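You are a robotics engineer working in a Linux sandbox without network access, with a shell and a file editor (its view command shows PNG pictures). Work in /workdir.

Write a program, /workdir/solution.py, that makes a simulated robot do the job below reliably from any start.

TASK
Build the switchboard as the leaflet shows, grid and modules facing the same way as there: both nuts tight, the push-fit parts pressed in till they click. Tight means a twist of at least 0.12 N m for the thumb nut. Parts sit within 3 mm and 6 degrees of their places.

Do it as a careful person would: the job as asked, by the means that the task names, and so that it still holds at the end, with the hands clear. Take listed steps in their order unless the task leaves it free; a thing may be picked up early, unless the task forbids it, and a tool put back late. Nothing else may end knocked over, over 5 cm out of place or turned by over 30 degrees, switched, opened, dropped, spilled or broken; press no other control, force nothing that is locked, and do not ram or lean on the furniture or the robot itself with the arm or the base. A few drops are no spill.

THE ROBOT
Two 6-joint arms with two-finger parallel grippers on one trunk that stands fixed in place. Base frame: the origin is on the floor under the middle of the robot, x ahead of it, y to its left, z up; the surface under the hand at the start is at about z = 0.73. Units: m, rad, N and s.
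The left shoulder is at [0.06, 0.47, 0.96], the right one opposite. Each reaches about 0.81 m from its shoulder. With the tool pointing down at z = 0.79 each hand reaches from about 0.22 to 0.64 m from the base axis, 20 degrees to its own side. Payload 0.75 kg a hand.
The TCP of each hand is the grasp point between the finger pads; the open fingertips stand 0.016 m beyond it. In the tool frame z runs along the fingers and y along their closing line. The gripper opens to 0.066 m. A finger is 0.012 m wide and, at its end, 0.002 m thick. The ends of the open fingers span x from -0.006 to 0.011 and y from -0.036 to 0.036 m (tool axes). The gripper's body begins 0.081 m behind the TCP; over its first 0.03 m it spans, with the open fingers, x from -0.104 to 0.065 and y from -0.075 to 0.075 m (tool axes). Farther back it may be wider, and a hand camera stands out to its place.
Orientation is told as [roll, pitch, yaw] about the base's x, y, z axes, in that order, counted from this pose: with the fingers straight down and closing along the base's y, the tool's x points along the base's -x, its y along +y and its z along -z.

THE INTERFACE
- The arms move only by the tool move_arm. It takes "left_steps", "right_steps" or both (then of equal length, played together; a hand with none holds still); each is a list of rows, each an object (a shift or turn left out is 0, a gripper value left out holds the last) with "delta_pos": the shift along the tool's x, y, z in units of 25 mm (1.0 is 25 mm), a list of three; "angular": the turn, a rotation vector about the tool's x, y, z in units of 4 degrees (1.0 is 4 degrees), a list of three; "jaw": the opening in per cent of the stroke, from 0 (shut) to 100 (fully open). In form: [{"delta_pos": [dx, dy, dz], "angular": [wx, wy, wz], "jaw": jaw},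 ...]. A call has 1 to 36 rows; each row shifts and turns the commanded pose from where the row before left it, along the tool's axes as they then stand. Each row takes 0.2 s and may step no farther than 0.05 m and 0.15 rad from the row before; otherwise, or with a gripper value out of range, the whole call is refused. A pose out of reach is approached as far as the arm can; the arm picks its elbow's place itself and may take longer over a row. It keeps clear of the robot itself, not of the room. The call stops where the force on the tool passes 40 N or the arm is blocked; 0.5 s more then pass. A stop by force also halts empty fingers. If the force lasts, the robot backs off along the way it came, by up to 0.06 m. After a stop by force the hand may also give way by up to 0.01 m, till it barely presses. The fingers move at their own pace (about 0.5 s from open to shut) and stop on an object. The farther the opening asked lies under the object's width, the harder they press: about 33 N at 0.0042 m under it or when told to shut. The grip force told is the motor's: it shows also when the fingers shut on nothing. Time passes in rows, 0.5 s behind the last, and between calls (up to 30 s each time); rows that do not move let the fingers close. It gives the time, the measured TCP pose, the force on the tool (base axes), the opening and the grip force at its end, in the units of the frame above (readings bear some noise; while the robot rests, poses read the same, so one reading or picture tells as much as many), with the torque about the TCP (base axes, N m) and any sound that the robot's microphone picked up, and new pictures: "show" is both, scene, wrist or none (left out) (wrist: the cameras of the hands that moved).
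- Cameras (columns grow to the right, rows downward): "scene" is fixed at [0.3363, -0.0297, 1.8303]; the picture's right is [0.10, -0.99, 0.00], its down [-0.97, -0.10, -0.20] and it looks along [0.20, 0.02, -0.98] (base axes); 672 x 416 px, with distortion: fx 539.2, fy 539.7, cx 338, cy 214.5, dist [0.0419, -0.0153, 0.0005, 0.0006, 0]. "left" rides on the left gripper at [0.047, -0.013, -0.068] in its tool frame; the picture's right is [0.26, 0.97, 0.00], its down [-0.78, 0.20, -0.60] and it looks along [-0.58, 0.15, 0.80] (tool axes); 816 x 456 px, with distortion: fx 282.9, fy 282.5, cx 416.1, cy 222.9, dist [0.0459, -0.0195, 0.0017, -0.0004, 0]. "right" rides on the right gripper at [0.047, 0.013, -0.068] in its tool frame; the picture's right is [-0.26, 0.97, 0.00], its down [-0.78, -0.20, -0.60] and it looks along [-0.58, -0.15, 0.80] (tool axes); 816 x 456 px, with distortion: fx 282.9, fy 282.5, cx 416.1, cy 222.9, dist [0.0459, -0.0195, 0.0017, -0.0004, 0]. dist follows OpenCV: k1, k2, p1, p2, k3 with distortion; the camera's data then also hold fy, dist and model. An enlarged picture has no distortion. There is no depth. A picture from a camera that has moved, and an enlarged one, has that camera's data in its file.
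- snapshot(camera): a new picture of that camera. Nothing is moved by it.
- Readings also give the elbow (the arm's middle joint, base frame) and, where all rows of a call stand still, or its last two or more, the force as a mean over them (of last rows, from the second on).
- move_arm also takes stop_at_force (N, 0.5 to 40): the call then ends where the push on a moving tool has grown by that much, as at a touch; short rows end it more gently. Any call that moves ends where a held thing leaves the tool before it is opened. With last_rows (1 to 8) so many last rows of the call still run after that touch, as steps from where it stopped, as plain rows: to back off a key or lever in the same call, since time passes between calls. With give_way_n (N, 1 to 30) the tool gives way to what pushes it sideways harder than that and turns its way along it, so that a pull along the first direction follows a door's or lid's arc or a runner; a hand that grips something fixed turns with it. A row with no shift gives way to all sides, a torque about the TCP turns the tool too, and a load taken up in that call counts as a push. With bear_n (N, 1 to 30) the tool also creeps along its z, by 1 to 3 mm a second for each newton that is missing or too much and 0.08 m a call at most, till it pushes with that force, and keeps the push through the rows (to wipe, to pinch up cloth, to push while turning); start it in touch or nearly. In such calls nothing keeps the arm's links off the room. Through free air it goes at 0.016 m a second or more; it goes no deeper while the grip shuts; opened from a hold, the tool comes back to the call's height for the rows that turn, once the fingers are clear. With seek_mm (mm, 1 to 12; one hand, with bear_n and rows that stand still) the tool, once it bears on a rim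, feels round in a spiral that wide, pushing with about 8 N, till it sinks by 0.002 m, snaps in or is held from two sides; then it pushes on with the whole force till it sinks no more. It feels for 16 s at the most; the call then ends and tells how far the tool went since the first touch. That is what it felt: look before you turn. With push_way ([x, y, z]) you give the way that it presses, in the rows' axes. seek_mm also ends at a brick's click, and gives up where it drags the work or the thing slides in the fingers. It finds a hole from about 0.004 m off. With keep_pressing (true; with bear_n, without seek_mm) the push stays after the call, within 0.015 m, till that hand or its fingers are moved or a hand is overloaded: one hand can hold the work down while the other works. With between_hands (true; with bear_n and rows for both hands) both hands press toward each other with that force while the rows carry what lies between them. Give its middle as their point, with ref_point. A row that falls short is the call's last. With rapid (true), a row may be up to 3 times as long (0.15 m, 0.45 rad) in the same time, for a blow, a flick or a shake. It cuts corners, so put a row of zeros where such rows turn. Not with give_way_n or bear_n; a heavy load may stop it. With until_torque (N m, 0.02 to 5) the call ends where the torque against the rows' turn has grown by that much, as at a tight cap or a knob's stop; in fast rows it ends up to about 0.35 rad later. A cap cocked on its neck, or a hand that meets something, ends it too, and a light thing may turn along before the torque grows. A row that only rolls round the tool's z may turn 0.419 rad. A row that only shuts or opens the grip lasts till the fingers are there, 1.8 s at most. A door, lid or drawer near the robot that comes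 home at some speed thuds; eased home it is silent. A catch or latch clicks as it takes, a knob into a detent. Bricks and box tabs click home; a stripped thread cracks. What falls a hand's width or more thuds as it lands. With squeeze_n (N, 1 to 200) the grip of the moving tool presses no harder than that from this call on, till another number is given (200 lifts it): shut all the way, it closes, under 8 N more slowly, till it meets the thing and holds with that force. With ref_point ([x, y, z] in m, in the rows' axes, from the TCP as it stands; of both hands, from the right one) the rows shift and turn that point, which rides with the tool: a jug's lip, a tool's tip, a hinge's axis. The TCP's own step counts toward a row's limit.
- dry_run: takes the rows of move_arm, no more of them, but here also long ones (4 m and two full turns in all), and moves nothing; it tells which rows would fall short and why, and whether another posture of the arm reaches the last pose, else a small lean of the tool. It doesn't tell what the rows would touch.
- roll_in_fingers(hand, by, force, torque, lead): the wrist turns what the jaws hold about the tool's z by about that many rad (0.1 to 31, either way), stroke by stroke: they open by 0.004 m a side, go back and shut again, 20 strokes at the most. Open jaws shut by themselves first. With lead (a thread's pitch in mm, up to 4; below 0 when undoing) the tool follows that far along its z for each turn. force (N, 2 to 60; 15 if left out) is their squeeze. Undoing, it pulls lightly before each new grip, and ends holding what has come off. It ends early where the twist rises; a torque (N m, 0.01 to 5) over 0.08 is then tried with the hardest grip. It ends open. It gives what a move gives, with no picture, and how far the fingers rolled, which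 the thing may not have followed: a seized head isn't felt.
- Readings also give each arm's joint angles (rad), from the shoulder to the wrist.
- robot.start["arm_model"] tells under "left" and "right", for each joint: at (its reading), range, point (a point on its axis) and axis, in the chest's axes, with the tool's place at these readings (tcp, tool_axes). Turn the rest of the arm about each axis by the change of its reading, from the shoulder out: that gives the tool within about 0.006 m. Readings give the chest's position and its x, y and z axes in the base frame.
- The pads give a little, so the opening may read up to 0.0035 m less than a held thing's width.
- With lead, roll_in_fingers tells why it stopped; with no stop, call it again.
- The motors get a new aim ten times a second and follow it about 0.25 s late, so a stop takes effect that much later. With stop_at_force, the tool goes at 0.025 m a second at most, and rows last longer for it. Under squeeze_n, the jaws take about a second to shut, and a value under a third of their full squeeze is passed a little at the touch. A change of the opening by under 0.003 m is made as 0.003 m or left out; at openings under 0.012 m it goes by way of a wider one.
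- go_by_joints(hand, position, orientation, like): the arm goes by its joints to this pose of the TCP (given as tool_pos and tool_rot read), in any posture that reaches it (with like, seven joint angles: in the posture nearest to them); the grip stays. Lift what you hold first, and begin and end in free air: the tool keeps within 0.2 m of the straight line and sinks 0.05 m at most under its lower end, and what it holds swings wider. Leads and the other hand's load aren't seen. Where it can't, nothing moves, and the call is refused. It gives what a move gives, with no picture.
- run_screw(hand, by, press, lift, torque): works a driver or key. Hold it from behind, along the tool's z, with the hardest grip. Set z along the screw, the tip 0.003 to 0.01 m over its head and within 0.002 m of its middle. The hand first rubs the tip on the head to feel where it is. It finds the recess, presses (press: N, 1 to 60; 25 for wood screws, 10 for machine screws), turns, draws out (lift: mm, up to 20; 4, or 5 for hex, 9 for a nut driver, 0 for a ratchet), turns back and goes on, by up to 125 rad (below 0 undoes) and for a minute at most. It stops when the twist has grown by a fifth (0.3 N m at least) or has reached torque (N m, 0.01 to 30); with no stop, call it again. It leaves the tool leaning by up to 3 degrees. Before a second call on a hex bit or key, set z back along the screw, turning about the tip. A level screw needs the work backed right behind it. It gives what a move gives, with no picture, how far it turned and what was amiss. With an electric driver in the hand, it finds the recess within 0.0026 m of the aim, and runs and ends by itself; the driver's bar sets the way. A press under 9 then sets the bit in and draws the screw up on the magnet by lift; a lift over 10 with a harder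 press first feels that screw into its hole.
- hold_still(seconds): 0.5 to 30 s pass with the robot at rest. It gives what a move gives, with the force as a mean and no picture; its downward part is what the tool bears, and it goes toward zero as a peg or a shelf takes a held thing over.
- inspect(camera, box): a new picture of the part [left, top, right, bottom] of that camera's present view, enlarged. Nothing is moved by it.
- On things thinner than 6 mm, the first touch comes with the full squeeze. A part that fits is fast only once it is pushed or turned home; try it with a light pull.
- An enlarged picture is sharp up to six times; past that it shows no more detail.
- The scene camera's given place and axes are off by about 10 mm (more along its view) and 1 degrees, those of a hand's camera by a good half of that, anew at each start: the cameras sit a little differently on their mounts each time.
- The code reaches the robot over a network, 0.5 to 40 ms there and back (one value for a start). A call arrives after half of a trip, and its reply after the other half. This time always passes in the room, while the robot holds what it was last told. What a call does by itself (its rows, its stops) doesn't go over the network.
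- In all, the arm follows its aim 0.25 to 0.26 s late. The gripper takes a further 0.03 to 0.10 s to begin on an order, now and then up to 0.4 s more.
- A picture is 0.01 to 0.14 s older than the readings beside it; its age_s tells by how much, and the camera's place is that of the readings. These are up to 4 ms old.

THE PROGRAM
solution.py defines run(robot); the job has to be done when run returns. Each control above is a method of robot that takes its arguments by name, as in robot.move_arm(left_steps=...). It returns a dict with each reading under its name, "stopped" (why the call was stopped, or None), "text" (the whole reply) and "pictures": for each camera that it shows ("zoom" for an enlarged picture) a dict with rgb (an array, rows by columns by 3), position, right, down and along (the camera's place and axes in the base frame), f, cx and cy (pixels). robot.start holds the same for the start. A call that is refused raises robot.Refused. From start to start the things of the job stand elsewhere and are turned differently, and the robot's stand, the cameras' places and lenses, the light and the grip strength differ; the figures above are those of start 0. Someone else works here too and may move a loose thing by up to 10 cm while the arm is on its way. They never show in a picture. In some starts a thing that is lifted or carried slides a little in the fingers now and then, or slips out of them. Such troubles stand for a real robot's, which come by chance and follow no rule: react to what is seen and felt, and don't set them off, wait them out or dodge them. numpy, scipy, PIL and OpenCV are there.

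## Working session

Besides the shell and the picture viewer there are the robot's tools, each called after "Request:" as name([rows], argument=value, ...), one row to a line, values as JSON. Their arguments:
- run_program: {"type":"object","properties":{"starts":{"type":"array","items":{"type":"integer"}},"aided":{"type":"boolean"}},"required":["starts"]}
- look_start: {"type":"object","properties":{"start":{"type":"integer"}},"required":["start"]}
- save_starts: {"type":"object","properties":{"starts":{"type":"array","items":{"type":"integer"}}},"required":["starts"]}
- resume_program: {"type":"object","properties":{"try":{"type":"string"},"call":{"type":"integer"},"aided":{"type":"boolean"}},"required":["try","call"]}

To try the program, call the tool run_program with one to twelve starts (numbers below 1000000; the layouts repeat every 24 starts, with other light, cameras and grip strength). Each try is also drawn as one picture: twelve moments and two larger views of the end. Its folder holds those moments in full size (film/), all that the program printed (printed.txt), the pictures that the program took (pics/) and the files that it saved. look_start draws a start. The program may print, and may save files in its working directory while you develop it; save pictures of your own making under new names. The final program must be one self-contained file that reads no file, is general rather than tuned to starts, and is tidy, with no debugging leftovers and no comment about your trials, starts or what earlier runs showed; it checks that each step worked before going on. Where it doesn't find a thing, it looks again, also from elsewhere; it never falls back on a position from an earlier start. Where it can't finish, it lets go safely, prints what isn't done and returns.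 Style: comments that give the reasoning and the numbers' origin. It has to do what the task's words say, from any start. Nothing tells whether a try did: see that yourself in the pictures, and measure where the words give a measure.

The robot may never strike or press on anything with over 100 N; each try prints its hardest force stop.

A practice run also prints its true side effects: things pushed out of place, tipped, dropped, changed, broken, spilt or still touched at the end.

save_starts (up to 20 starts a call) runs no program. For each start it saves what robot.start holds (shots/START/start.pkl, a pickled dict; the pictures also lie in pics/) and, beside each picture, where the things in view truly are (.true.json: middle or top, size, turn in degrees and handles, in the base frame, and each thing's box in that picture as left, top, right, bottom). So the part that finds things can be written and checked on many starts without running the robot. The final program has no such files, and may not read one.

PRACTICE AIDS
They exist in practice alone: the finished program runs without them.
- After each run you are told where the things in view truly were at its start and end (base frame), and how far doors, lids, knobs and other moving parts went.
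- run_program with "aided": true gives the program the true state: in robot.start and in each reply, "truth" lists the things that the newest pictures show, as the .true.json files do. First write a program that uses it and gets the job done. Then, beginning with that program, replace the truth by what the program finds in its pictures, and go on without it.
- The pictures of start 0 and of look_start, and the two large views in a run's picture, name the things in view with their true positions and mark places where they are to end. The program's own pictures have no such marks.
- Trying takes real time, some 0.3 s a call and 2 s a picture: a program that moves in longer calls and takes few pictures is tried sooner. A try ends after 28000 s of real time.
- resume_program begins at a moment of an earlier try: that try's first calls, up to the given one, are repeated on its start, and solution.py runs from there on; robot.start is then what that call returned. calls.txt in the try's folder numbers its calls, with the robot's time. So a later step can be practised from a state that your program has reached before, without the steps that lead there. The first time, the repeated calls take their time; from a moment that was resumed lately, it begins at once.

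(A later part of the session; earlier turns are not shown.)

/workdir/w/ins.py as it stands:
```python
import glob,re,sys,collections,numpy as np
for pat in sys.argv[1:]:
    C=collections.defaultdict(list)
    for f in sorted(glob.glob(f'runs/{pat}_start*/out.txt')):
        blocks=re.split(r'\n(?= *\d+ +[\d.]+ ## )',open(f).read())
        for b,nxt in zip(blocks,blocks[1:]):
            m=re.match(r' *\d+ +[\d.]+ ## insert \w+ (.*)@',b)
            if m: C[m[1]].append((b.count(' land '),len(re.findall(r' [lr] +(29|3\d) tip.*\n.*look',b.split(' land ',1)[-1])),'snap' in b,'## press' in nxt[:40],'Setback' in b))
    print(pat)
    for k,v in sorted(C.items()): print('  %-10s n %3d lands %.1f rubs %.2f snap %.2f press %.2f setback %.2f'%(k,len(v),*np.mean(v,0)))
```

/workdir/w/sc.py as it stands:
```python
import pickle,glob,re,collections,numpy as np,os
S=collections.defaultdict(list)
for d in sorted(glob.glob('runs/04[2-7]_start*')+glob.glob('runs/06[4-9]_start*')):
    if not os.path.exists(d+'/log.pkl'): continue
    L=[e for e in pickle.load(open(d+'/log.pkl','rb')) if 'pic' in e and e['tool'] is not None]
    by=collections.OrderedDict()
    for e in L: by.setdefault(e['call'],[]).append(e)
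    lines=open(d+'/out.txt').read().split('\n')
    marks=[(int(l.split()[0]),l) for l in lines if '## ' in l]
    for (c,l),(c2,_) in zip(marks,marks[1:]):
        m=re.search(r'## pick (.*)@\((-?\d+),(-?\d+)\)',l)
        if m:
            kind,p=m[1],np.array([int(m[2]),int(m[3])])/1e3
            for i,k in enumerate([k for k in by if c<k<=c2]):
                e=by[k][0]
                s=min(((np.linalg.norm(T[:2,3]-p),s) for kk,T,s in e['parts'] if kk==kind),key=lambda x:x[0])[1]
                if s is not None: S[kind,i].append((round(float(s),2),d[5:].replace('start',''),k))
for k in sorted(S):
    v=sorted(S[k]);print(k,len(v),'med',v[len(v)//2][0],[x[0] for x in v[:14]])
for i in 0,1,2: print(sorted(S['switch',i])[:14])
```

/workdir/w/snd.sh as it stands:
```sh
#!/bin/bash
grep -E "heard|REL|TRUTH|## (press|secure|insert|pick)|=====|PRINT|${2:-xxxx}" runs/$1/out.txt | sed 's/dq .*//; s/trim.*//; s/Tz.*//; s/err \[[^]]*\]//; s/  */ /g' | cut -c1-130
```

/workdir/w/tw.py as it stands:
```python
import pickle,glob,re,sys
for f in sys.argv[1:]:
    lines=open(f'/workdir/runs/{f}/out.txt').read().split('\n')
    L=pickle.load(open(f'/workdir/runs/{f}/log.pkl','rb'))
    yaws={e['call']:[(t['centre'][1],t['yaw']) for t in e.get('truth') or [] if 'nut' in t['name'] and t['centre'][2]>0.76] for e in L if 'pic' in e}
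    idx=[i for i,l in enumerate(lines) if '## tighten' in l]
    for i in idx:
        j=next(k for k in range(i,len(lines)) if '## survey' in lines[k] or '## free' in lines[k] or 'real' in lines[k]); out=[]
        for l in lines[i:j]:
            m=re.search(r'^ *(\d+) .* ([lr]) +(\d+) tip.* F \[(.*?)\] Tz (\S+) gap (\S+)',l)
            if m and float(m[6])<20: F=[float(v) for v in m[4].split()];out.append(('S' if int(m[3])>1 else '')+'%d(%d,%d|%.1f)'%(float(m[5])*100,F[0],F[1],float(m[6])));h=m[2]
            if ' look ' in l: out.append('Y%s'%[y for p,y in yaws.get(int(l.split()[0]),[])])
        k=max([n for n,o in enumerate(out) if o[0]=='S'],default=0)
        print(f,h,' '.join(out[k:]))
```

Request:
run_program(starts=[141,142,143,149,145,150,151,152,153,154,155,156], aided=true)

```text
start 141: the program ran to its end; ended at 1449 s after 1476 calls; force stops 0; side effects: none; picture: runs/066_start141/film.png
truly, at the start (base frame, m): switchboard case middle [0.62, -0.022, 0.755], turned -90.0 degrees; module grid middle [0.699, 0.235, 0.737], turned -86.0 degrees; red terminal bar middle [0.462, 0.097, 0.738], turned -106.0 degrees; black terminal bar middle [0.506, -0.074, 0.738], turned -71.0 degrees; thumb nut middle [0.578, -0.168, 0.735], turned -74.0 degrees; thumb nut middle [0.455, -0.186, 0.735], turned -74.0 degrees; pilot module middle [0.558, -0.217, 0.746], turned -117.0 degrees; switch module middle [0.503, 0.205, 0.747], turned -94.0 degrees; switch module middle [0.504, 0.266, 0.747], turned -52.0 degrees; fan regulator middle [0.436, -0.054, 0.749], turned -127.0 degrees; fuse module middle [0.477, -0.317, 0.746], turned -108.0 degrees; switch module middle [0.57, 0.205, 0.747], turned -65.0 degrees; outlet module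 middle [0.383, 0.168, 0.745], turned -57.0 degrees; outlet module middle [0.359, 0.095, 0.745], turned -101.0 degrees; switch module middle [0.457, 0.031, 0.747], turned -79.0 degrees; regulator knob middle [0.473, -0.225, 0.737], turned -80.0 degrees
truly, at the end (base frame, m): switchboard case middle [0.35, -0.003, 0.755], turned -90.0 degrees; module grid middle [0.351, -0.003, 0.773], turned -90.0 degrees; thumb nut middle [0.351, -0.089, 0.775], turned -72.0 degrees; pilot module middle [0.386, 0.06, 0.774], turned -89.0 degrees; switch module middle [0.316, 0.06, 0.775], turned -90.0 degrees; switch module middle [0.316, -0.065, 0.775], turned -90.0 degrees; fan regulator middle [0.386, -0.028, 0.777], turned -90.0 degrees; fuse module middle [0.386, -0.065, 0.775], turned -89.0 degrees; switch module middle [0.386, 0.009, 0.775], turned -90.0 degrees; outlet module middle [0.316, -0.027, 0.773], turned -90.0 degrees; outlet module middle [0.316, 0.022, 0.773], turned -90.0 degrees; switch module middle [0.386, 0.034, 0.775], turned -90.0 degrees; regulator knob middle [0.386, -0.028, 0.795], turned -50.0 degrees; cover plate middle [0.35, -0.003, 0.777], turned -90.0 degrees
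left to do 0 fast 13 pops 0 [('regulator', [0.788, 0.802]), ('cover pla', [0.766, 0.788])]

start 142: the program ran to its end; ended at 1323 s after 1329 calls; force stops 0; side effects: none; picture: runs/066_start142/film.png
truly, at the start (base frame, m): switchboard case middle [0.642, -0.02, 0.755], turned -99.0 degrees; module grid middle [0.692, 0.22, 0.737], turned -88.0 degrees; red terminal bar middle [0.482, 0.067, 0.738], turned -124.0 degrees; black terminal bar middle [0.45, -0.018, 0.738], turned -105.0 degrees; thumb nut middle [0.423, -0.114, 0.735], turned -64.0 degrees; thumb nut middle [0.467, -0.151, 0.735], turned -127.0 degrees; pilot module middle [0.561, -0.27, 0.746], turned -91.0 degrees; switch module middle [0.553, 0.33, 0.747], turned -63.0 degrees; switch module middle [0.479, 0.216, 0.747], turned -128.0 degrees; fan regulator middle [0.537, -0.178, 0.749], turned -93.0 degrees; fuse module middle [0.539, -0.357, 0.746], turned -90.0 degrees; switch module middle [0.55, 0.201, 0.747], turned -80.0 degrees; outlet module middle [0.441, 0.299, 0.745], turned -82.0 degrees; outlet module middle [0.432, 0.149, 0.745], turned -112.0 degrees; switch module middle [0.547, 0.133, 0.747], turned -82.0 degrees; regulator knob middle [0.509, -0.267, 0.737], turned -89.0 degrees
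truly, at the end (base frame, m): switchboard case middle [0.349, 0.003, 0.755], turned -90.0 degrees; module grid middle [0.35, 0.004, 0.773], turned -90.0 degrees; pilot module middle [0.385, 0.067, 0.774], turned -89.0 degrees; switch module middle [0.385, 0.041, 0.775], turned -89.0 degrees; switch module middle [0.385, 0.015, 0.775], turned -90.0 degrees; fan regulator middle [0.385, -0.021, 0.777], turned -90.0 degrees; fuse module middle [0.385, -0.058, 0.775], turned -90.0 degrees; switch module middle [0.315, 0.067, 0.775], turned -89.0 degrees; outlet module middle [0.315, 0.029, 0.773], turned -90.0 degrees; outlet module middle [0.315, -0.02, 0.773], turned -90.0 degrees; switch module middle [0.315, -0.058, 0.775], turned -90.0 degrees; regulator knob middle [0.385, -0.021, 0.795], turned -60.0 degrees; cover plate middle [0.349, 0.003, 0.777], turned -90.0 degrees
left to do 0 fast 13 pops 0 [('regulator', [0.788, 0.802]), ('cover pla', [0.766, 0.788])]

start 143: the program ran to its end; ended at 1229 s after 1275 calls; force stops 0; side effects: none; picture: runs/066_start143/film.png
truly, at the start (base frame, m): switchboard case middle [0.636, -0.017, 0.755], turned -109.0 degrees; module grid middle [0.7, 0.25, 0.737], turned -88.0 degrees; red terminal bar middle [0.443, -0.022, 0.738], turned -119.0 degrees; black terminal bar middle [0.498, -0.041, 0.738], turned -91.0 degrees; thumb nut middle [0.481, -0.152, 0.735], turned -99.0 degrees; thumb nut middle [0.436, -0.102, 0.735], turned -115.0 degrees; pilot module middle [0.55, -0.257, 0.746], turned -83.0 degrees; switch module middle [0.491, 0.276, 0.747], turned -77.0 degrees; switch module middle [0.584, 0.271, 0.747], turned -89.0 degrees; fan regulator middle [0.57, -0.186, 0.749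], turned -94.0 degrees; fuse module middle [0.566, -0.31, 0.746], turned -98.0 degrees; switch module middle [0.488, 0.224, 0.747], turned -98.0 degrees; outlet module middle [0.386, 0.234, 0.745], turned -117.0 degrees; outlet module middle [0.376, 0.147, 0.745], turned -106.0 degrees; switch module middle [0.458, 0.063, 0.747], turned -117.0 degrees; regulator knob middle [0.432, -0.256, 0.737], turned -97.0 degrees
truly, at the end (base frame, m): switchboard case middle [0.347, 0.003, 0.755], turned -90.0 degrees; module grid middle [0.348, 0.004, 0.773], turned -90.0 degrees; thumb nut middle [0.348, -0.083, 0.775], turned -141.0 degrees; pilot module middle [0.383, 0.067, 0.774], turned -90.0 degrees; switch module middle [0.383, 0.041, 0.775], turned -90.0 degrees; switch module middle [0.313, -0.058, 0.775], turned -90.0 degrees; fan regulator middle [0.383, -0.021, 0.777], turned -90.0 degrees; fuse module middle [0.383, -0.058, 0.775], turned -90.0 degrees; switch module middle [0.313, 0.067, 0.775], turned -90.0 degrees; outlet module middle [0.313, -0.02, 0.773], turned -90.0 degrees; outlet module middle [0.313, 0.029, 0.773], turned -90.0 degrees; switch module middle [0.383, 0.015, 0.775], turned -90.0 degrees; regulator knob middle [0.383, -0.021, 0.795], turned -36.0 degrees; cover plate middle [0.347, 0.003, 0.777], turned -90.0 degrees
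left to do 0 fast 13 pops 0 [('regulator', [0.788, 0.802]), ('cover pla', [0.766, 0.788])]

start 149: the program ran to its end; ended at 1285 s after 1302 calls; force stops 0; side effects: none; picture: runs/066_start149/film.png
truly, at the start (base frame, m): switchboard case middle [0.636, -0.023, 0.755], turned -78.0 degrees; module grid middle [0.696, 0.213, 0.737], turned -94.0 degrees; red terminal bar middle [0.478, 0.041, 0.738], turned -129.0 degrees; black terminal bar middle [0.467, -0.039, 0.738], turned -65.0 degrees; thumb nut middle [0.434, -0.122, 0.735], turned -120.0 degrees; thumb nut middle [0.429, -0.159, 0.735], turned -66.0 degrees; pilot module middle [0.549, -0.255, 0.746], turned -95.0 degrees; switch module middle [0.615, 0.354, 0.747], turned -100.0 degrees; switch module middle [0.55, 0.257, 0.747], turned -67.0 degrees; fan regulator middle [0.544, -0.202, 0.749], turned -84.0 degrees; fuse module middle [0.546, -0.3, 0.746], turned -89.0 degrees; switch module middle [0.486, 0.111, 0.747], turned -79.0 degrees; outlet module middle [0.474, 0.301, 0.745], turned -56.0 degrees; outlet module middle [0.398, 0.19, 0.745], turned -102.0 degrees; switch module middle [0.551, 0.163, 0.747], turned -67.0 degrees; regulator knob middle [0.493, -0.284, 0.737], turned -107.0 degrees
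truly, at the end (base frame, m): switchboard case middle [0.345, -0.01, 0.755], turned -88.0 degrees; module grid middle [0.345, -0.009, 0.773], turned -88.0 degrees; thumb nut middle [0.348, -0.096, 0.775], turned -26.0 degrees; pilot module middle [0.377, 0.055, 0.774], turned -87.0 degrees; switch module middle [0.313, -0.073, 0.775], turned -88.0 degrees; switch module middle [0.379, 0.003, 0.775], turned -88.0 degrees; fan regulator middle [0.381, -0.034, 0.777], turned -87.0 degrees; fuse module middle [0.383, -0.07, 0.775], turned -88.0 degrees; switch module middle [0.307, 0.052, 0.775], turned -87.0 degrees; outlet module middle [0.309, 0.014, 0.773], turned -88.0 degrees; outlet module middle [0.311, -0.035, 0.773], turned -88.0 degrees; switch module middle [0.378, 0.029, 0.775], turned -88.0 degrees; regulator knob middle [0.381, -0.034, 0.795], turned -74.0 degrees; cover plate middle [0.345, -0.01, 0.777], turned -87.0 degrees
left to do 0 fast 13 pops 0 [('regulator', [0.788, 0.802]), ('cover pla', [0.766, 0.788])]

start 145: the program ran to its end; ended at 1327 s after 1338 calls; force stops 0; side effects: none; picture: runs/066_start145/film.png
truly, at the start (base frame, m): switchboard case middle [0.62, -0.018, 0.755], turned -80.0 degrees; module grid middle [0.709, 0.223, 0.737], turned -87.0 degrees; red terminal bar middle [0.455, 0.025, 0.738], turned -93.0 degrees; black terminal bar middle [0.48, -0.054, 0.738], turned -89.0 degrees; thumb nut middle [0.402, -0.033, 0.735], turned -102.0 degrees; thumb nut middle [0.571, -0.285, 0.735], turned -65.0 degrees; pilot module middle [0.442, -0.166, 0.746], turned -102.0 degrees; switch module middle [0.473, 0.18, 0.747], turned -92.0 degrees; switch module middle [0.522, 0.299, 0.747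], turned -61.0 degrees; fan regulator middle [0.553, -0.189, 0.749], turned -92.0 degrees; fuse module middle [0.507, -0.307, 0.746], turned -97.0 degrees; switch module middle [0.576, 0.216, 0.747], turned -112.0 degrees; outlet module middle [0.399, 0.182, 0.745], turned -125.0 degrees; outlet module middle [0.444, 0.106, 0.745], turned -83.0 degrees; switch module middle [0.557, 0.13, 0.747], turned -93.0 degrees; regulator knob middle [0.481, -0.254, 0.737], turned -81.0 degrees
truly, at the end (base frame, m): switchboard case middle [0.352, -0.011, 0.755], turned -90.0 degrees; module grid middle [0.352, -0.01, 0.773], turned -90.0 degrees; thumb nut middle [0.352, -0.097, 0.775], turned -151.0 degrees; pilot module middle [0.387, 0.052, 0.774], turned -89.0 degrees; switch module middle [0.317, 0.052, 0.775], turned -90.0 degrees; switch module middle [0.387, 0.027, 0.775], turned -90.0 degrees; fan regulator middle [0.387, -0.036, 0.777], turned -90.0 degrees; fuse module middle [0.387, -0.073, 0.775], turned -90.0 degrees; switch module middle [0.387, 0.001, 0.775], turned -90.0 degrees; outlet module middle [0.317, -0.035, 0.773], turned -90.0 degrees; outlet module middle [0.317, 0.014, 0.773], turned -90.0 degrees; switch module middle [0.317, -0.073, 0.775], turned -90.0 degrees; regulator knob middle [0.387, -0.036, 0.795], turned -53.0 degrees; cover plate middle [0.352, -0.011, 0.777], turned -90.0 degrees
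left to do 0 fast 13 pops 0 [('regulator', [0.788, 0.802]), ('cover pla', [0.766, 0.788])]

start 150: the program ran to its end; ended at 1355 s after 1376 calls; force stops 0; side effects: none; picture: runs/066_start150/film.png
truly, at the start (base frame, m): switchboard case middle [0.628, -0.014, 0.755], turned -85.0 degrees; module grid middle [0.72, 0.225, 0.737], turned -88.0 degrees; red terminal bar middle [0.486, 0.022, 0.738], turned -118.0 degrees; black terminal bar middle [0.45, -0.08, 0.738], turned -96.0 degrees; thumb nut middle [0.411, -0.014, 0.735], turned -85.0 degrees; thumb nut middle [0.396, -0.139, 0.735], turned -93.0 degrees; pilot module middle [0.549, -0.287, 0.746], turned -72.0 degrees; switch module middle [0.482, 0.209, 0.747], turned -89.0 degrees; switch module middle [0.569, 0.264, 0.747], turned -64.0 degrees; fan regulator middle [0.581, -0.196, 0.749], turned -89.0 degrees; fuse module middle [0.566, -0.338, 0.746], turned -109.0 degrees; switch module middle [0.577, 0.205, 0.747], turned -87.0 degrees; outlet module middle [0.399, 0.266, 0.745], turned -116.0 degrees; outlet module middle [0.455, 0.142, 0.745], turned -101.0 degrees; switch module middle [0.539, 0.158, 0.747], turned -84.0 degrees; regulator knob middle [0.446, -0.214, 0.737], turned -84.0 degrees
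truly, at the end (base frame, m): switchboard case middle [0.349, -0.005, 0.755], turned -90.0 degrees; module grid middle [0.349, -0.004, 0.773], turned -90.0 degrees; pilot module middle [0.384, 0.059, 0.774], turned -89.0 degrees; switch module middle [0.384, 0.033, 0.775], turned -90.0 degrees; switch module middle [0.314, 0.059, 0.775], turned -90.0 degrees; fan regulator middle [0.384, -0.03, 0.777], turned -90.0 degrees; fuse module middle [0.384, -0.066, 0.775], turned -90.0 degrees; switch module middle [0.384, 0.007, 0.775], turned -90.0 degrees; outlet module middle [0.314, -0.028, 0.773], turned -90.0 degrees; outlet module middle [0.314, 0.021, 0.773], turned -90.0 degrees; switch module middle [0.314, -0.066, 0.775], turned -90.0 degrees; regulator knob middle [0.384, -0.03, 0.795], turned -52.0 degrees; cover plate middle [0.349, -0.005, 0.777], turned -90.0 degrees
left to do 0 fast 13 pops 0 [('regulator', [0.788, 0.802]), ('cover pla', [0.766, 0.788])]

start 151: the program ran to its end; ended at 1237 s after 1208 calls; force stops 0; side effects: none; picture: runs/066_start151/film.png
truly, at the start (base frame, m): switchboard case middle [0.615, -0.006, 0.755], turned -101.0 degrees; module grid middle [0.699, 0.273, 0.737], turned -86.0 degrees; red terminal bar middle [0.476, 0.122, 0.738], turned -92.0 degrees; black terminal bar middle [0.454, -0.048, 0.738], turned -110.0 degrees; thumb nut middle [0.437, -0.108, 0.735], turned -101.0 degrees; thumb nut middle [0.455, -0.19, 0.735], turned -123.0 degrees; pilot module middle [0.566, -0.236, 0.746], turned -88.0 degrees; switch module middle [0.462, 0.314, 0.747], turned -130.0 degrees; switch module middle [0.469, 0.248, 0.747], turned -89.0 degrees; fan regulator middle [0.569, -0.179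, 0.749], turned -101.0 degrees; fuse module middle [0.528, -0.33, 0.746], turned -77.0 degrees; switch module middle [0.547, 0.197, 0.747], turned -89.0 degrees; outlet module middle [0.41, 0.186, 0.745], turned -89.0 degrees; outlet module middle [0.389, 0.124, 0.745], turned -91.0 degrees; switch module middle [0.526, 0.153, 0.747], turned -96.0 degrees; regulator knob middle [0.402, -0.171, 0.737], turned -108.0 degrees
truly, at the end (base frame, m): switchboard case middle [0.346, 0.004, 0.755], turned -92.0 degrees; module grid middle [0.347, 0.005, 0.773], turned -92.0 degrees; pilot module middle [0.383, 0.067, 0.774], turned -91.0 degrees; switch module middle [0.31, -0.056, 0.775], turned -92.0 degrees; switch module middle [0.382, 0.015, 0.775], turned -92.0 degrees; fan regulator middle [0.381, -0.022, 0.777], turned -92.0 degrees; fuse module middle [0.38, -0.058, 0.775], turned -91.0 degrees; switch module middle [0.313, 0.069, 0.775], turned -92.0 degrees; outlet module middle [0.311, -0.018, 0.773], turned -92.0 degrees; outlet module middle [0.312, 0.031, 0.773], turned -92.0 degrees; switch module middle [0.382, 0.041, 0.775], turned -91.0 degrees; regulator knob middle [0.381, -0.022, 0.795], turned -19.0 degrees; cover plate middle [0.346, 0.004, 0.777], turned -91.0 degrees
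left to do 0 fast 13 pops 0 [('regulator', [0.788, 0.802]), ('cover pla', [0.766, 0.788])]

start 152: the program ran to its end; ended at 1431 s after 1417 calls; force stops 0; side effects: none; picture: runs/066_start152/film.png
truly, at the start (base frame, m): switchboard case middle [0.635, -0.024, 0.755], turned -88.0 degrees; module grid middle [0.711, 0.201, 0.737], turned -93.0 degrees; red terminal bar middle [0.497, 0.119, 0.738], turned -78.0 degrees; black terminal bar middle [0.469, 0.04, 0.738], turned -94.0 degrees; thumb nut middle [0.508, -0.02, 0.735], turned -51.0 degrees; thumb nut middle [0.408, -0.165, 0.735], turned -59.0 degrees; pilot module middle [0.554, -0.248, 0.746], turned -76.0 degrees; switch module middle [0.67, 0.356, 0.747], turned -112.0 degrees; switch module middle [0.47, 0.249, 0.747], turned -94.0 degrees; fan regulator middle [0.554, -0.187, 0.749], turned -74.0 degrees; fuse module middle [0.519, -0.334, 0.746], turned -87.0 degrees; switch module middle [0.561, 0.204, 0.747], turned -75.0 degrees; outlet module middle [0.494, 0.313, 0.745], turned -75.0 degrees; outlet module middle [0.366, 0.116, 0.745], turned -80.0 degrees; switch module middle [0.564, 0.132, 0.747], turned -76.0 degrees; regulator knob middle [0.396, -0.229, 0.737], turned -98.0 degrees
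truly, at the end (base frame, m): switchboard case middle [0.349, -0.003, 0.755], turned -90.0 degrees; module grid middle [0.349, -0.002, 0.773], turned -90.0 degrees; thumb nut middle [0.349, -0.089, 0.775], turned 120.0 degrees; pilot module middle [0.384, 0.06, 0.774], turned -90.0 degrees; switch module middle [0.314, -0.065, 0.775], turned -90.0 degrees; switch module middle [0.314, 0.06, 0.775], turned -90.0 degrees; fan regulator middle [0.384, -0.028, 0.777], turned -91.0 degrees; fuse module middle [0.384, -0.065, 0.775], turned -91.0 degrees; switch module middle [0.384, 0.034, 0.775], turned -90.0 degrees; outlet module middle [0.314, 0.022, 0.773], turned -90.0 degrees; outlet module middle [0.314, -0.027, 0.773], turned -90.0 degrees; switch module middle [0.384, 0.009, 0.775], turned -91.0 degrees; regulator knob middle [0.384, -0.028, 0.795], turned -68.0 degrees; cover plate middle [0.349, -0.003, 0.777], turned -90.0 degrees
left to do 0 fast 13 pops 0 [('regulator', [0.788, 0.802]), ('cover pla', [0.766, 0.788])]

start 153: the program ran to its end; ended at 1476 s after 1500 calls; force stops 0; side effects: none; picture: runs/066_start153/film.png
truly, at the start (base frame, m): switchboard case middle [0.633, -0.012, 0.755], turned -69.0 degrees; module grid middle [0.696, 0.27, 0.737], turned -100.0 degrees; red terminal bar middle [0.452, -0.08, 0.738], turned -82.0 degrees; black terminal bar middle [0.494, -0.057, 0.738], turned -85.0 degrees; thumb nut middle [0.414, -0.104, 0.735], turned -84.0 degrees; thumb nut middle [0.456, -0.191, 0.735], turned -95.0 degrees; pilot module middle [0.564, -0.235, 0.746], turned -80.0 degrees; switch module middle [0.543, 0.337, 0.747], turned -79.0 degrees; switch module middle [0.49, 0.201, 0.747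], turned -114.0 degrees; fan regulator middle [0.553, -0.182, 0.749], turned -88.0 degrees; fuse module middle [0.562, -0.362, 0.746], turned -117.0 degrees; switch module middle [0.559, 0.198, 0.747], turned -95.0 degrees; outlet module middle [0.385, 0.213, 0.745], turned -119.0 degrees; outlet module middle [0.445, 0.131, 0.745], turned -79.0 degrees; switch module middle [0.457, 0.063, 0.747], turned -61.0 degrees; regulator knob middle [0.391, -0.142, 0.737], turned -96.0 degrees
truly, at the end (base frame, m): switchboard case middle [0.35, -0.018, 0.755], turned -87.0 degrees; module grid middle [0.349, -0.018, 0.773], turned -87.0 degrees; thumb nut middle [0.355, -0.104, 0.775], turned -64.0 degrees; pilot module middle [0.381, 0.047, 0.774], turned -86.0 degrees; switch module middle [0.311, 0.043, 0.775], turned -87.0 degrees; switch module middle [0.384, -0.005, 0.775], turned -88.0 degrees; fan regulator middle [0.386, -0.042, 0.777], turned -87.0 degrees; fuse module middle [0.387, -0.078, 0.775], turned -87.0 degrees; switch module middle [0.317, -0.082, 0.775], turned -87.0 degrees; outlet module middle [0.316, -0.044, 0.773], turned -87.0 degrees; outlet module middle [0.313, 0.005, 0.773], turned -87.0 degrees; switch module middle [0.382, 0.021, 0.775], turned -88.0 degrees; regulator knob middle [0.386, -0.042, 0.795], turned -64.0 degrees; cover plate middle [0.35, -0.018, 0.777], turned -87.0 degrees
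left to do 0 fast 13 pops 0 [('regulator', [0.788, 0.802]), ('cover pla', [0.766, 0.788])]

start 154: the program ran to its end; ended at 1640 s after 1609 calls; force stops 0; side effects: none; picture: runs/066_start154/film.png
truly, at the start (base frame, m): switchboard case middle [0.615, -0.014, 0.755], turned -95.0 degrees; module grid middle [0.694, 0.259, 0.737], turned -98.0 degrees; red terminal bar middle [0.459, -0.003, 0.738], turned -97.0 degrees; black terminal bar middle [0.498, -0.048, 0.738], turned -85.0 degrees; thumb nut middle [0.505, -0.151, 0.735], turned -80.0 degrees; thumb nut middle [0.538, -0.218, 0.735], turned -97.0 degrees; pilot module middle [0.58, -0.296, 0.746], turned -57.0 degrees; switch module middle [0.559, 0.315, 0.747], turned -107.0 degrees; switch module middle [0.504, 0.189, 0.747], turned -118.0 degrees; fan regulator middle [0.435, -0.096, 0.749], turned -57.0 degrees; fuse module middle [0.449, -0.304, 0.746], turned -99.0 degrees; switch module middle [0.486, 0.126, 0.747], turned -81.0 degrees; outlet module middle [0.483, 0.274, 0.745], turned -95.0 degrees; outlet module middle [0.41, 0.173, 0.745], turned -92.0 degrees; switch module middle [0.572, 0.149, 0.747], turned -91.0 degrees; regulator knob middle [0.487, -0.206, 0.737], turned -82.0 degrees
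truly, at the end (base frame, m): switchboard case middle [0.345, -0.003, 0.755], turned -91.0 degrees; module grid middle [0.344, -0.002, 0.773], turned -91.0 degrees; thumb nut middle [0.344, -0.089, 0.775], turned -21.0 degrees; pilot module middle [0.38, 0.06, 0.774], turned -90.0 degrees; switch module middle [0.308, -0.064, 0.775], turned -91.0 degrees; switch module middle [0.31, 0.061, 0.775], turned -91.0 degrees; fan regulator middle [0.379, -0.029, 0.777], turned -91.0 degrees; fuse module middle [0.378, -0.065, 0.775], turned -91.0 degrees; switch module middle [0.379, 0.008, 0.775], turned -91.0 degrees; outlet module middle [0.309, 0.023, 0.773], turned -91.0 degrees; outlet module middle [0.309, -0.026, 0.773], turned -91.0 degrees; switch module middle [0.38, 0.034, 0.775], turned -91.0 degrees; regulator knob middle [0.379, -0.029, 0.795], turned -53.0 degrees; cover plate middle [0.345, -0.003, 0.777], turned -91.0 degrees
left to do 0 fast 13 pops 0 [('regulator', [0.788, 0.802]), ('cover pla', [0.766, 0.788])]

start 155: the program ran to its end; ended at 1235 s after 1289 calls; force stops 0; side effects: none; picture: runs/066_start155/film.png
truly, at the start (base frame, m): switchboard case middle [0.625, -0.028, 0.755], turned -97.0 degrees; module grid middle [0.704, 0.24, 0.737], turned -92.0 degrees; red terminal bar middle [0.474, 0.021, 0.738], turned -125.0 degrees; black terminal bar middle [0.469, -0.078, 0.738], turned -105.0 degrees; thumb nut middle [0.472, -0.148, 0.735], turned -74.0 degrees; thumb nut middle [0.393, -0.061, 0.735], turned -100.0 degrees; pilot module middle [0.591, -0.289, 0.746], turned -98.0 degrees; switch module middle [0.581, 0.312, 0.747], turned -88.0 degrees; switch module middle [0.484, 0.254, 0.747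], turned -104.0 degrees; fan regulator middle [0.555, -0.186, 0.749], turned -63.0 degrees; fuse module middle [0.439, -0.295, 0.746], turned -93.0 degrees; switch module middle [0.571, 0.211, 0.747], turned -88.0 degrees; outlet module middle [0.502, 0.33, 0.745], turned -83.0 degrees; outlet module middle [0.465, 0.19, 0.745], turned -125.0 degrees; switch module middle [0.567, 0.128, 0.747], turned -129.0 degrees; regulator knob middle [0.433, -0.237, 0.737], turned -112.0 degrees
truly, at the end (base frame, m): switchboard case middle [0.355, -0.003, 0.755], turned -91.0 degrees; module grid middle [0.356, -0.003, 0.773], turned -91.0 degrees; thumb nut middle [0.354, -0.089, 0.775], turned -42.0 degrees; pilot module middle [0.392, 0.059, 0.774], turned -91.0 degrees; switch module middle [0.319, -0.065, 0.775], turned -92.0 degrees; switch module middle [0.391, 0.007, 0.775], turned -91.0 degrees; fan regulator middle [0.39, -0.029, 0.777], turned -91.0 degrees; fuse module middle [0.389, -0.066, 0.775], turned -91.0 degrees; switch module middle [0.322, 0.06, 0.775], turned -91.0 degrees; outlet module middle [0.321, 0.022, 0.773], turned -91.0 degrees; outlet module middle [0.32, -0.027, 0.773], turned -92.0 degrees; switch module middle [0.391, 0.033, 0.775], turned -91.0 degrees; regulator knob middle [0.39, -0.029, 0.795], turned -52.0 degrees; cover plate middle [0.355, -0.003, 0.777], turned -91.0 degrees
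left to do 0 fast 13 pops 0 [('regulator', [0.788, 0.802]), ('cover pla', [0.766, 0.788])]

start 156: the program ran to its end; ended at 1495 s after 1516 calls; force stops 0; side effects: none; picture: runs/066_start156/film.png
truly, at the start (base frame, m): switchboard case middle [0.643, -0.014, 0.755], turned -107.0 degrees; module grid middle [0.696, 0.223, 0.737], turned -90.0 degrees; red terminal bar middle [0.495, 0.131, 0.738], turned -116.0 degrees; black terminal bar middle [0.5, 0.027, 0.738], turned -90.0 degrees; thumb nut middle [0.479, -0.137, 0.735], turned -81.0 degrees; thumb nut middle [0.444, -0.111, 0.735], turned -114.0 degrees; pilot module middle [0.576, -0.308, 0.746], turned -80.0 degrees; switch module middle [0.66, 0.361, 0.747], turned -65.0 degrees; switch module middle [0.566, 0.25, 0.747], turned -84.0 degrees; fan regulator middle [0.568, -0.196, 0.749], turned -85.0 degrees; fuse module middle [0.509, -0.317, 0.746], turned -99.0 degrees; switch module middle [0.579, 0.199, 0.747], turned -85.0 degrees; outlet module middle [0.366, 0.167, 0.745], turned -53.0 degrees; outlet module middle [0.476, 0.253, 0.745], turned -59.0 degrees; switch module middle [0.566, 0.154, 0.747], turned -92.0 degrees; regulator knob middle [0.383, -0.189, 0.737], turned -81.0 degrees
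truly, at the end (base frame, m): switchboard case middle [0.354, 0.007, 0.755], turned -91.0 degrees; module grid middle [0.355, 0.008, 0.773], turned -91.0 degrees; pilot module middle [0.39, 0.07, 0.774], turned -90.0 degrees; switch module middle [0.319, -0.054, 0.775], turned -91.0 degrees; switch module middle [0.39, 0.019, 0.775], turned -91.0 degrees; fan regulator middle [0.389, -0.018, 0.777], turned -91.0 degrees; fuse module middle [0.389, -0.055, 0.775], turned -90.0 degrees; switch module middle [0.32, 0.071, 0.775], turned -90.0 degrees; outlet module middle [0.319, -0.016, 0.773], turned -91.0 degrees; outlet module middle [0.32, 0.033, 0.773], turned -91.0 degrees; switch module middle [0.39, 0.044, 0.775], turned -90.0 degrees; regulator knob middle [0.389, -0.018, 0.795], turned -51.0 degrees; cover plate middle [0.354, 0.007, 0.777], turned -91.0 degrees
A part has popped loose.
A part has popped loose.
A part has popped loose.
left to do 0 fast 13 pops 3 [('regulator', [0.788, 0.802]), ('cover pla', [0.766, 0.788])]
```

```bash
cd /workdir; ls runs | tail -13; diff -r src w/bak9 | head -30; python w/ins.py 066; python w/tw.py $(cd runs; ls -d 066_start*) | sed 's/([-0-9]*,[-0-9]*|[0-9.]*)//g' | cut -c1-230; grep -l -i crack runs/066_*/out.txt; for d in runs/066_*; do echo $d $(grep -o "heard.*" $d/out.txt | sed 's/[0-9.]//g' | sort | uniq -c | tr '\n' ';' | cut -c1-300); grep "PRINT Setback" $d/out.txt; done
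```

```text
065_start149
066_start141
066_start142
066_start143
066_start145
066_start149
066_start150
066_start151
066_start152
066_start153
066_start154
066_start155
066_start156
diff -r src/15_parts.py w/bak9/15_parts.py
13d12
< SHADED = (WHITE, (85, 93, 108))  # in the hand's shadow a white top can be darker than the table round it
diff -r src/20_vision.py w/bak9/20_vision.py
74c74
< def looks_of(paint, light, under_hand=False):
---
> def looks_of(paint, light):
76,77c76
<     looks = [*LOOKS, SHADED] if under_hand else LOOKS
<     paints = [paint] + [np.where((paint == plain).all(-1, keepdims=True), other, paint) for plain, other in looks]
---
>     paints = [paint] + [np.where((paint == plain).all(-1, keepdims=True), other, paint) for plain, other in LOOKS]
103,104c102
<         under_hand = norm(self.about - eye) < 0.16  # a part is taken from 0.14 m off the hand camera
<         jumps = np.array([contrast(*look[:2]) for look in looks_of(paint, light, under_hand)])
---
>         jumps = np.array([contrast(*look[:2]) for look in looks_of(paint, light)])
066
  black bar  n  12 lands 3.8 rubs 0.08 snap 1.00 press 0.00 setback 0.00
  cover      n  12 lands 3.2 rubs 0.00 snap 0.00 press 1.00 setback 0.00
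  fuse       n  12 lands 3.8 rubs 0.00 snap 1.00 press 0.00 setback 0.00
  grid       n  12 lands 3.4 rubs 0.08 snap 0.00 press 0.00 setback 0.00
  knob       n   1 lands 5.0 rubs 0.00 snap 0.00 press 0.00 setback 0.00
  nut        n  26 lands 3.3 rubs 0.04 snap 0.00 press 0.00 setback 0.08
  outlet     n  24 lands 3.6 rubs 0.12 snap 1.00 press 0.00 setback 0.00
  pilot      n  12 lands 4.2 rubs 0.25 snap 1.00 press 0.00 setback 0.00
  red bar    n  13 lands 2.8 rubs 0.00 snap 0.92 press 0.00 setback 0.08
  regulator  n  13 lands 2.9 rubs 0.08 snap 0.92 press 0.00 setback 0.08
  switch     n  48 lands 3.1 rubs 0.00 snap 1.00 press 0.00 setback 0.00
066_start141 r S-1 Y[-59.0] -4 19 16 22 22 20 15 13 11 7 2 1 -1 6 17 26 31 25 Y[-72.0]
066_start141 l S3 Y[-51.0, -71.0] -8 0 11 19 15 23 23 23 27 28 Y[-64.0, -72.0]
066_start142 r S1 Y[-90.0] -4 8 7 5 2 5 13 13 12 19 19 22 28 30 Y[-103.0]
066_start142 l S-4 Y[-25.0, -102.0] Y[-25.0, -102.0] -1 12 10 21 21 22 23 27 30 Y[-39.0, -102.0]
066_start143 r S7 Y[-130.0] -1 15 14 21 21 24 30 Y[-143.0]
066_start143 l S7 Y[-93.0, -142.0] -3 9 15 16 15 25 28 26 Y[-105.0, -142.0]
066_start145 r S-2 Y[-141.0] -1 10 11 13 8 2 4 5 11 17 18 24 24 28 Y[-151.0]
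066_start145 l S4 Y[-151.0, -49.0] -2 9 17 17 22 22 26 26 30 Y[-151.0, -61.0]
066_start149 r S2 Y[-17.0] 0 20 22 23 24 31 Y[-26.0]
066_start149 l S-1 Y[-52.0, -26.0] -1 -1 9 18 21 27 24 27 Y[-60.0, -26.0]
066_start150 r S-4 Y[-108.0] -2 9 10 19 25 21 19 28 31 Y[-123.0]
066_start150 l S2 Y[-123.0, -22.0] -2 12 15 17 20 23 27 26 Y[-123.0, -37.0]
066_start151 r S1 Y[-121.0] 1 12 10 17 23 23 26 28 Y[-132.0]
066_start151 l S1 Y[-129.0, -131.0] 2 14 22 24 24 28 Y[-139.0, -131.0]
066_start152 r S0 Y[132.0] 0 12 7 9 4 -3 0 10 22 20 23 22 26 24 30 Y[119.0]
066_start152 l S-1 Y[120.0, -96.0] -1 -2 4 13 14 16 18 23 27 26 Y[120.0, -108.0]
066_start153 r S-1 Y[-59.0] -1 12 18 23 25 28 Y[-66.0]
066_start153 l S0 Y[17.0, -65.0] 2 16 14 15 19 22 26 32 Y[2.0, -65.0]
066_start154 r S0 Y[-13.0] -1 13 18 24 24 27 Y[-22.0]
066_start154 l S5 Y[-44.0, -21.0] 2 12 19 21 24 26 30 Y[-56.0, -21.0]
066_start155 r S4 Y[-34.0] -4 5 11 19 20 24 30 28 Y[-42.0]
066_start155 l S-1 Y[-42.0, -148.0] -1 12 12 15 19 21 26 23 31 Y[-43.0, -166.0] Y[-43.0, -166.0]
066_start156 r S2 Y[-33.0] -7 15 13 19 23 28 34 Y[-45.0]
066_start156 l S-1 Y[-44.0, 132.0] -9 3 16 19 21 22 28 27 Y[-44.0, 122.0]
runs/066_start141 13 heard: snap;
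runs/066_start142 13 heard: snap;
runs/066_start143 13 heard: snap;
 107   89.4 PRINT Setback: the nut is not where it was.
runs/066_start145 13 heard: snap;
 461  444.1 PRINT Setback: the nut slipped out of the fingers.
runs/066_start149 13 heard: snap;
runs/066_start150 13 heard: snap;
runs/066_start151 13 heard: snap;
1062 1083.8 PRINT Setback: the fingers did not get behind the edge of the cover.
runs/066_start152 13 heard: snap;
 838  876.5 PRINT Setback: the regulator slipped out of the fingers.
1248 1262.6 PRINT Setback: the cover is not in the fingers as it should be.
1272 1290.3 PRINT Setback: the cover is not in the fingers as it should be.
runs/066_start153 13 heard: snap;
runs/066_start154 13 heard: snap;
 198  189.3 PRINT Setback: the red bar slipped out of the fingers.
 562  555.7 PRINT Setback: the outlet slipped out of the fingers.
 716  700.8 PRINT Setback: the case is not where it was.
runs/066_start155 13 heard: snap;
runs/066_start156 3 heard: pop; 16 heard: snap;
1458 1435.8 PRINT Setback: there was another pop as the knob was pressed.
```

```bash
cd /workdir && w/snd.sh 066_start156 | grep -v REL | tail -50 | cut -c1-150; sed "s/glob.glob('runs\/04\[2-7\]_start\*')+glob.glob('runs\/06\[4-9\]_start\*')/glob.glob('runs\/066_start*')/" w/sc.py > w/sc2.py; python w/sc2.py | grep -E "^\('(switch|outlet|regulator|pilot|fuse|knob|cover)', [012]" | cut -c1-120
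```

```text
1199 1177.1 ===== advance 14 cover
1228 1207.0 ===== advance 14 cover
1228 1207.0 ## pick cover@(581,-270) right c0.5 lean6 w24
1237 1218.0 ===== insert
1237 1218.0 ## insert right cover@(581,-270)
1262 1241.6 TRUTH cover plate [0.354, 0.008, 0.778] -91.0 0 [0.767, 0.789]
1262 1241.6 ## press cover@(354,5)
1290 1276.7 move_arm {} | None | heard: snap
1296 1281.7 TRUTH cover plate [0.354, 0.007, 0.777] -91.0 0 [0.766, 0.788]
1300 1285.8 ===== advance 15 knob
1300 1285.8 ## pick knob@(382,-191) right c0.1 lean6 w24
1315 1300.7 ===== insert
1315 1300.7 ## insert right knob@(380,-193)
1339 1319.4 move_arm {} | None | heard: pop
1344 1323.5 TRUTH regulator knob [0.389, -0.018, 0.796] -51.0 0 [0.789, 0.803]
1348 1327.7 ===== advance 15 knob
1348 1327.7 ## secure
1348 1327.7 PRINT A part has popped loose.
1348 1327.7 ## press cover@(354,5)
1366 1345.7 move_arm {} | None | heard: snap
1372 1350.3 TRUTH cover plate [0.354, 0.007, 0.777] -91.0 0 [0.766, 0.788]
1376 1354.4 ===== advance 15 knob
1376 1354.4 ## press knob@(389,-20)
1393 1372.0 move_arm {} | None | heard: pop
1399 1376.8 TRUTH regulator knob [0.389, -0.018, 0.796] -51.0 0 [0.789, 0.803]
1403 1380.9 ===== advance 15 knob
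1403 1380.9 ## secure
1403 1380.9 PRINT A part has popped loose.
1403 1380.9 ## press cover@(354,5)
1424 1401.5 move_arm {} | None | heard: snap
1430 1406.3 TRUTH cover plate [0.354, 0.007, 0.777] -91.0 0 [0.766, 0.788]
1430 1406.3 ## press knob@(389,-20)
1452 1431.0 move_arm {} | None | heard: pop
1458 1435.8 TRUTH regulator knob [0.39, -0.018, 0.796] -51.0 0 [0.789, 0.803]
1458 1435.8 PRINT Setback: there was another pop as the knob was pressed.
1460 1438.2 ===== freed
1464 1442.3 ===== advance 15 knob
1464 1442.3 ## secure
1464 1442.3 PRINT A part has popped loose.
1464 1442.3 ## press cover@(353,5)
1484 1462.2 move_arm {} | None | heard: snap
1490 1467.0 TRUTH cover plate [0.354, 0.007, 0.777] -91.0 0 [0.766, 0.788]
1490 1467.0 ## press knob@(389,-20)
1505 1485.4 move_arm {} | None | heard: snap
1511 1490.3 TRUTH regulator knob [0.389, -0.018, 0.795] -51.0 0 [0.788, 0.802]
1515 1494.4 ===== advance 15 knob
1516 1494.4 TRUTH regulator knob [0.389, -0.018, 0.795] -51.0 0 [0.788, 0.802]
1516 1494.4 TRUTH cover plate [0.354, 0.007, 0.777] -91.0 0 [0.766, 0.788]
1516 1494.4 PRINT left to do 0 fast 13 pops 3 [('regulator', [0.788, 0.802]), ('cover pla', [0.766, 0.788])]
1516 1494.4 ===== end
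('cover', 0) 14 med 0.83 [0.75, 0.75, 0.76, 0.77, 0.8, 0.8, 0.8, 0.83, 0.83, 0.83, 0.83, 0.86, 0.86, 0.88]
('cover', 1) 14 med 0.78 [0.68, 0.7, 0.7, 0.71, 0.72, 0.72, 0.75, 0.78, 0.8, 0.82, 0.84, 0.88, 0.89, 0.89]
('cover', 2) 12 med 0.58 [0.56, 0.56, 0.56, 0.57, 0.57, 0.58, 0.58, 0.58, 0.58, 0.58, 0.58, 0.59]
('fuse', 0) 12 med 0.9 [0.87, 0.88, 0.88, 0.88, 0.89, 0.9, 0.9, 0.91, 0.91, 0.91, 0.91, 0.92]
('fuse', 1) 12 med 0.9 [0.84, 0.84, 0.84, 0.88, 0.89, 0.89, 0.9, 0.9, 0.91, 0.92, 0.92, 0.92]
('fuse', 2) 12 med 0.85 [0.79, 0.81, 0.81, 0.81, 0.82, 0.84, 0.85, 0.87, 0.87, 0.89, 0.89, 0.9]
('knob', 0) 18 med 0.69 [0.56, 0.58, 0.58, 0.59, 0.61, 0.63, 0.63, 0.66, 0.67, 0.69, 0.69, 0.7, 0.74, 0.77]
('knob', 1) 18 med 0.67 [0.58, 0.61, 0.61, 0.61, 0.61, 0.62, 0.62, 0.67, 0.67, 0.67, 0.68, 0.68, 0.69, 0.7]
('knob', 2) 18 med 0.8 [0.58, 0.58, 0.58, 0.61, 0.64, 0.7, 0.7, 0.73, 0.76, 0.8, 0.82, 0.83, 0.84, 0.84]
('outlet', 0) 36 med 0.91 [0.78, 0.78, 0.79, 0.83, 0.83, 0.84, 0.86, 0.87, 0.88, 0.88, 0.89, 0.89, 0.89, 0.89]
('outlet', 1) 36 med 0.88 [0.68, 0.75, 0.79, 0.81, 0.81, 0.82, 0.83, 0.85, 0.85, 0.86, 0.86, 0.86, 0.86, 0.86]
('outlet', 2) 36 med 0.8 [0.72, 0.72, 0.74, 0.74, 0.74, 0.74, 0.75, 0.76, 0.76, 0.78, 0.78, 0.78, 0.79, 0.79]
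('pilot', 0) 12 med 0.91 [0.83, 0.84, 0.87, 0.87, 0.88, 0.9, 0.91, 0.91, 0.92, 0.92, 0.94, 0.95]
('pilot', 1) 12 med 0.9 [0.79, 0.81, 0.85, 0.87, 0.88, 0.88, 0.9, 0.9, 0.91, 0.91, 0.92, 0.92]
('pilot', 2) 12 med 0.84 [0.71, 0.81, 0.82, 0.83, 0.83, 0.84, 0.84, 0.85, 0.85, 0.86, 0.87, 0.89]
('regulator', 0) 15 med 0.9 [0.86, 0.86, 0.88, 0.88, 0.88, 0.88, 0.89, 0.9, 0.9, 0.9, 0.91, 0.91, 0.91, 0.92]
('regulator', 1) 15 med 0.92 [0.83, 0.85, 0.85, 0.9, 0.9, 0.91, 0.91, 0.92, 0.92, 0.93, 0.93, 0.94, 0.95, 0.95]
('regulator', 2) 15 med 0.8 [0.71, 0.74, 0.75, 0.77, 0.79, 0.8, 0.8, 0.8, 0.81, 0.81, 0.82, 0.83, 0.86, 0.9]
('switch', 0) 90 med 0.86 [0.58, 0.71, 0.73, 0.73, 0.74, 0.74, 0.74, 0.75, 0.75, 0.75, 0.76, 0.76, 0.76, 0.77]
('switch', 1) 90 med 0.83 [0.67, 0.69, 0.7, 0.71, 0.73, 0.73, 0.75, 0.75, 0.76, 0.76, 0.77, 0.77, 0.77, 0.77]
('switch', 2) 90 med 0.85 [0.72, 0.72, 0.73, 0.73, 0.74, 0.74, 0.76, 0.77, 0.78, 0.78, 0.79, 0.79, 0.79, 0.79]
```

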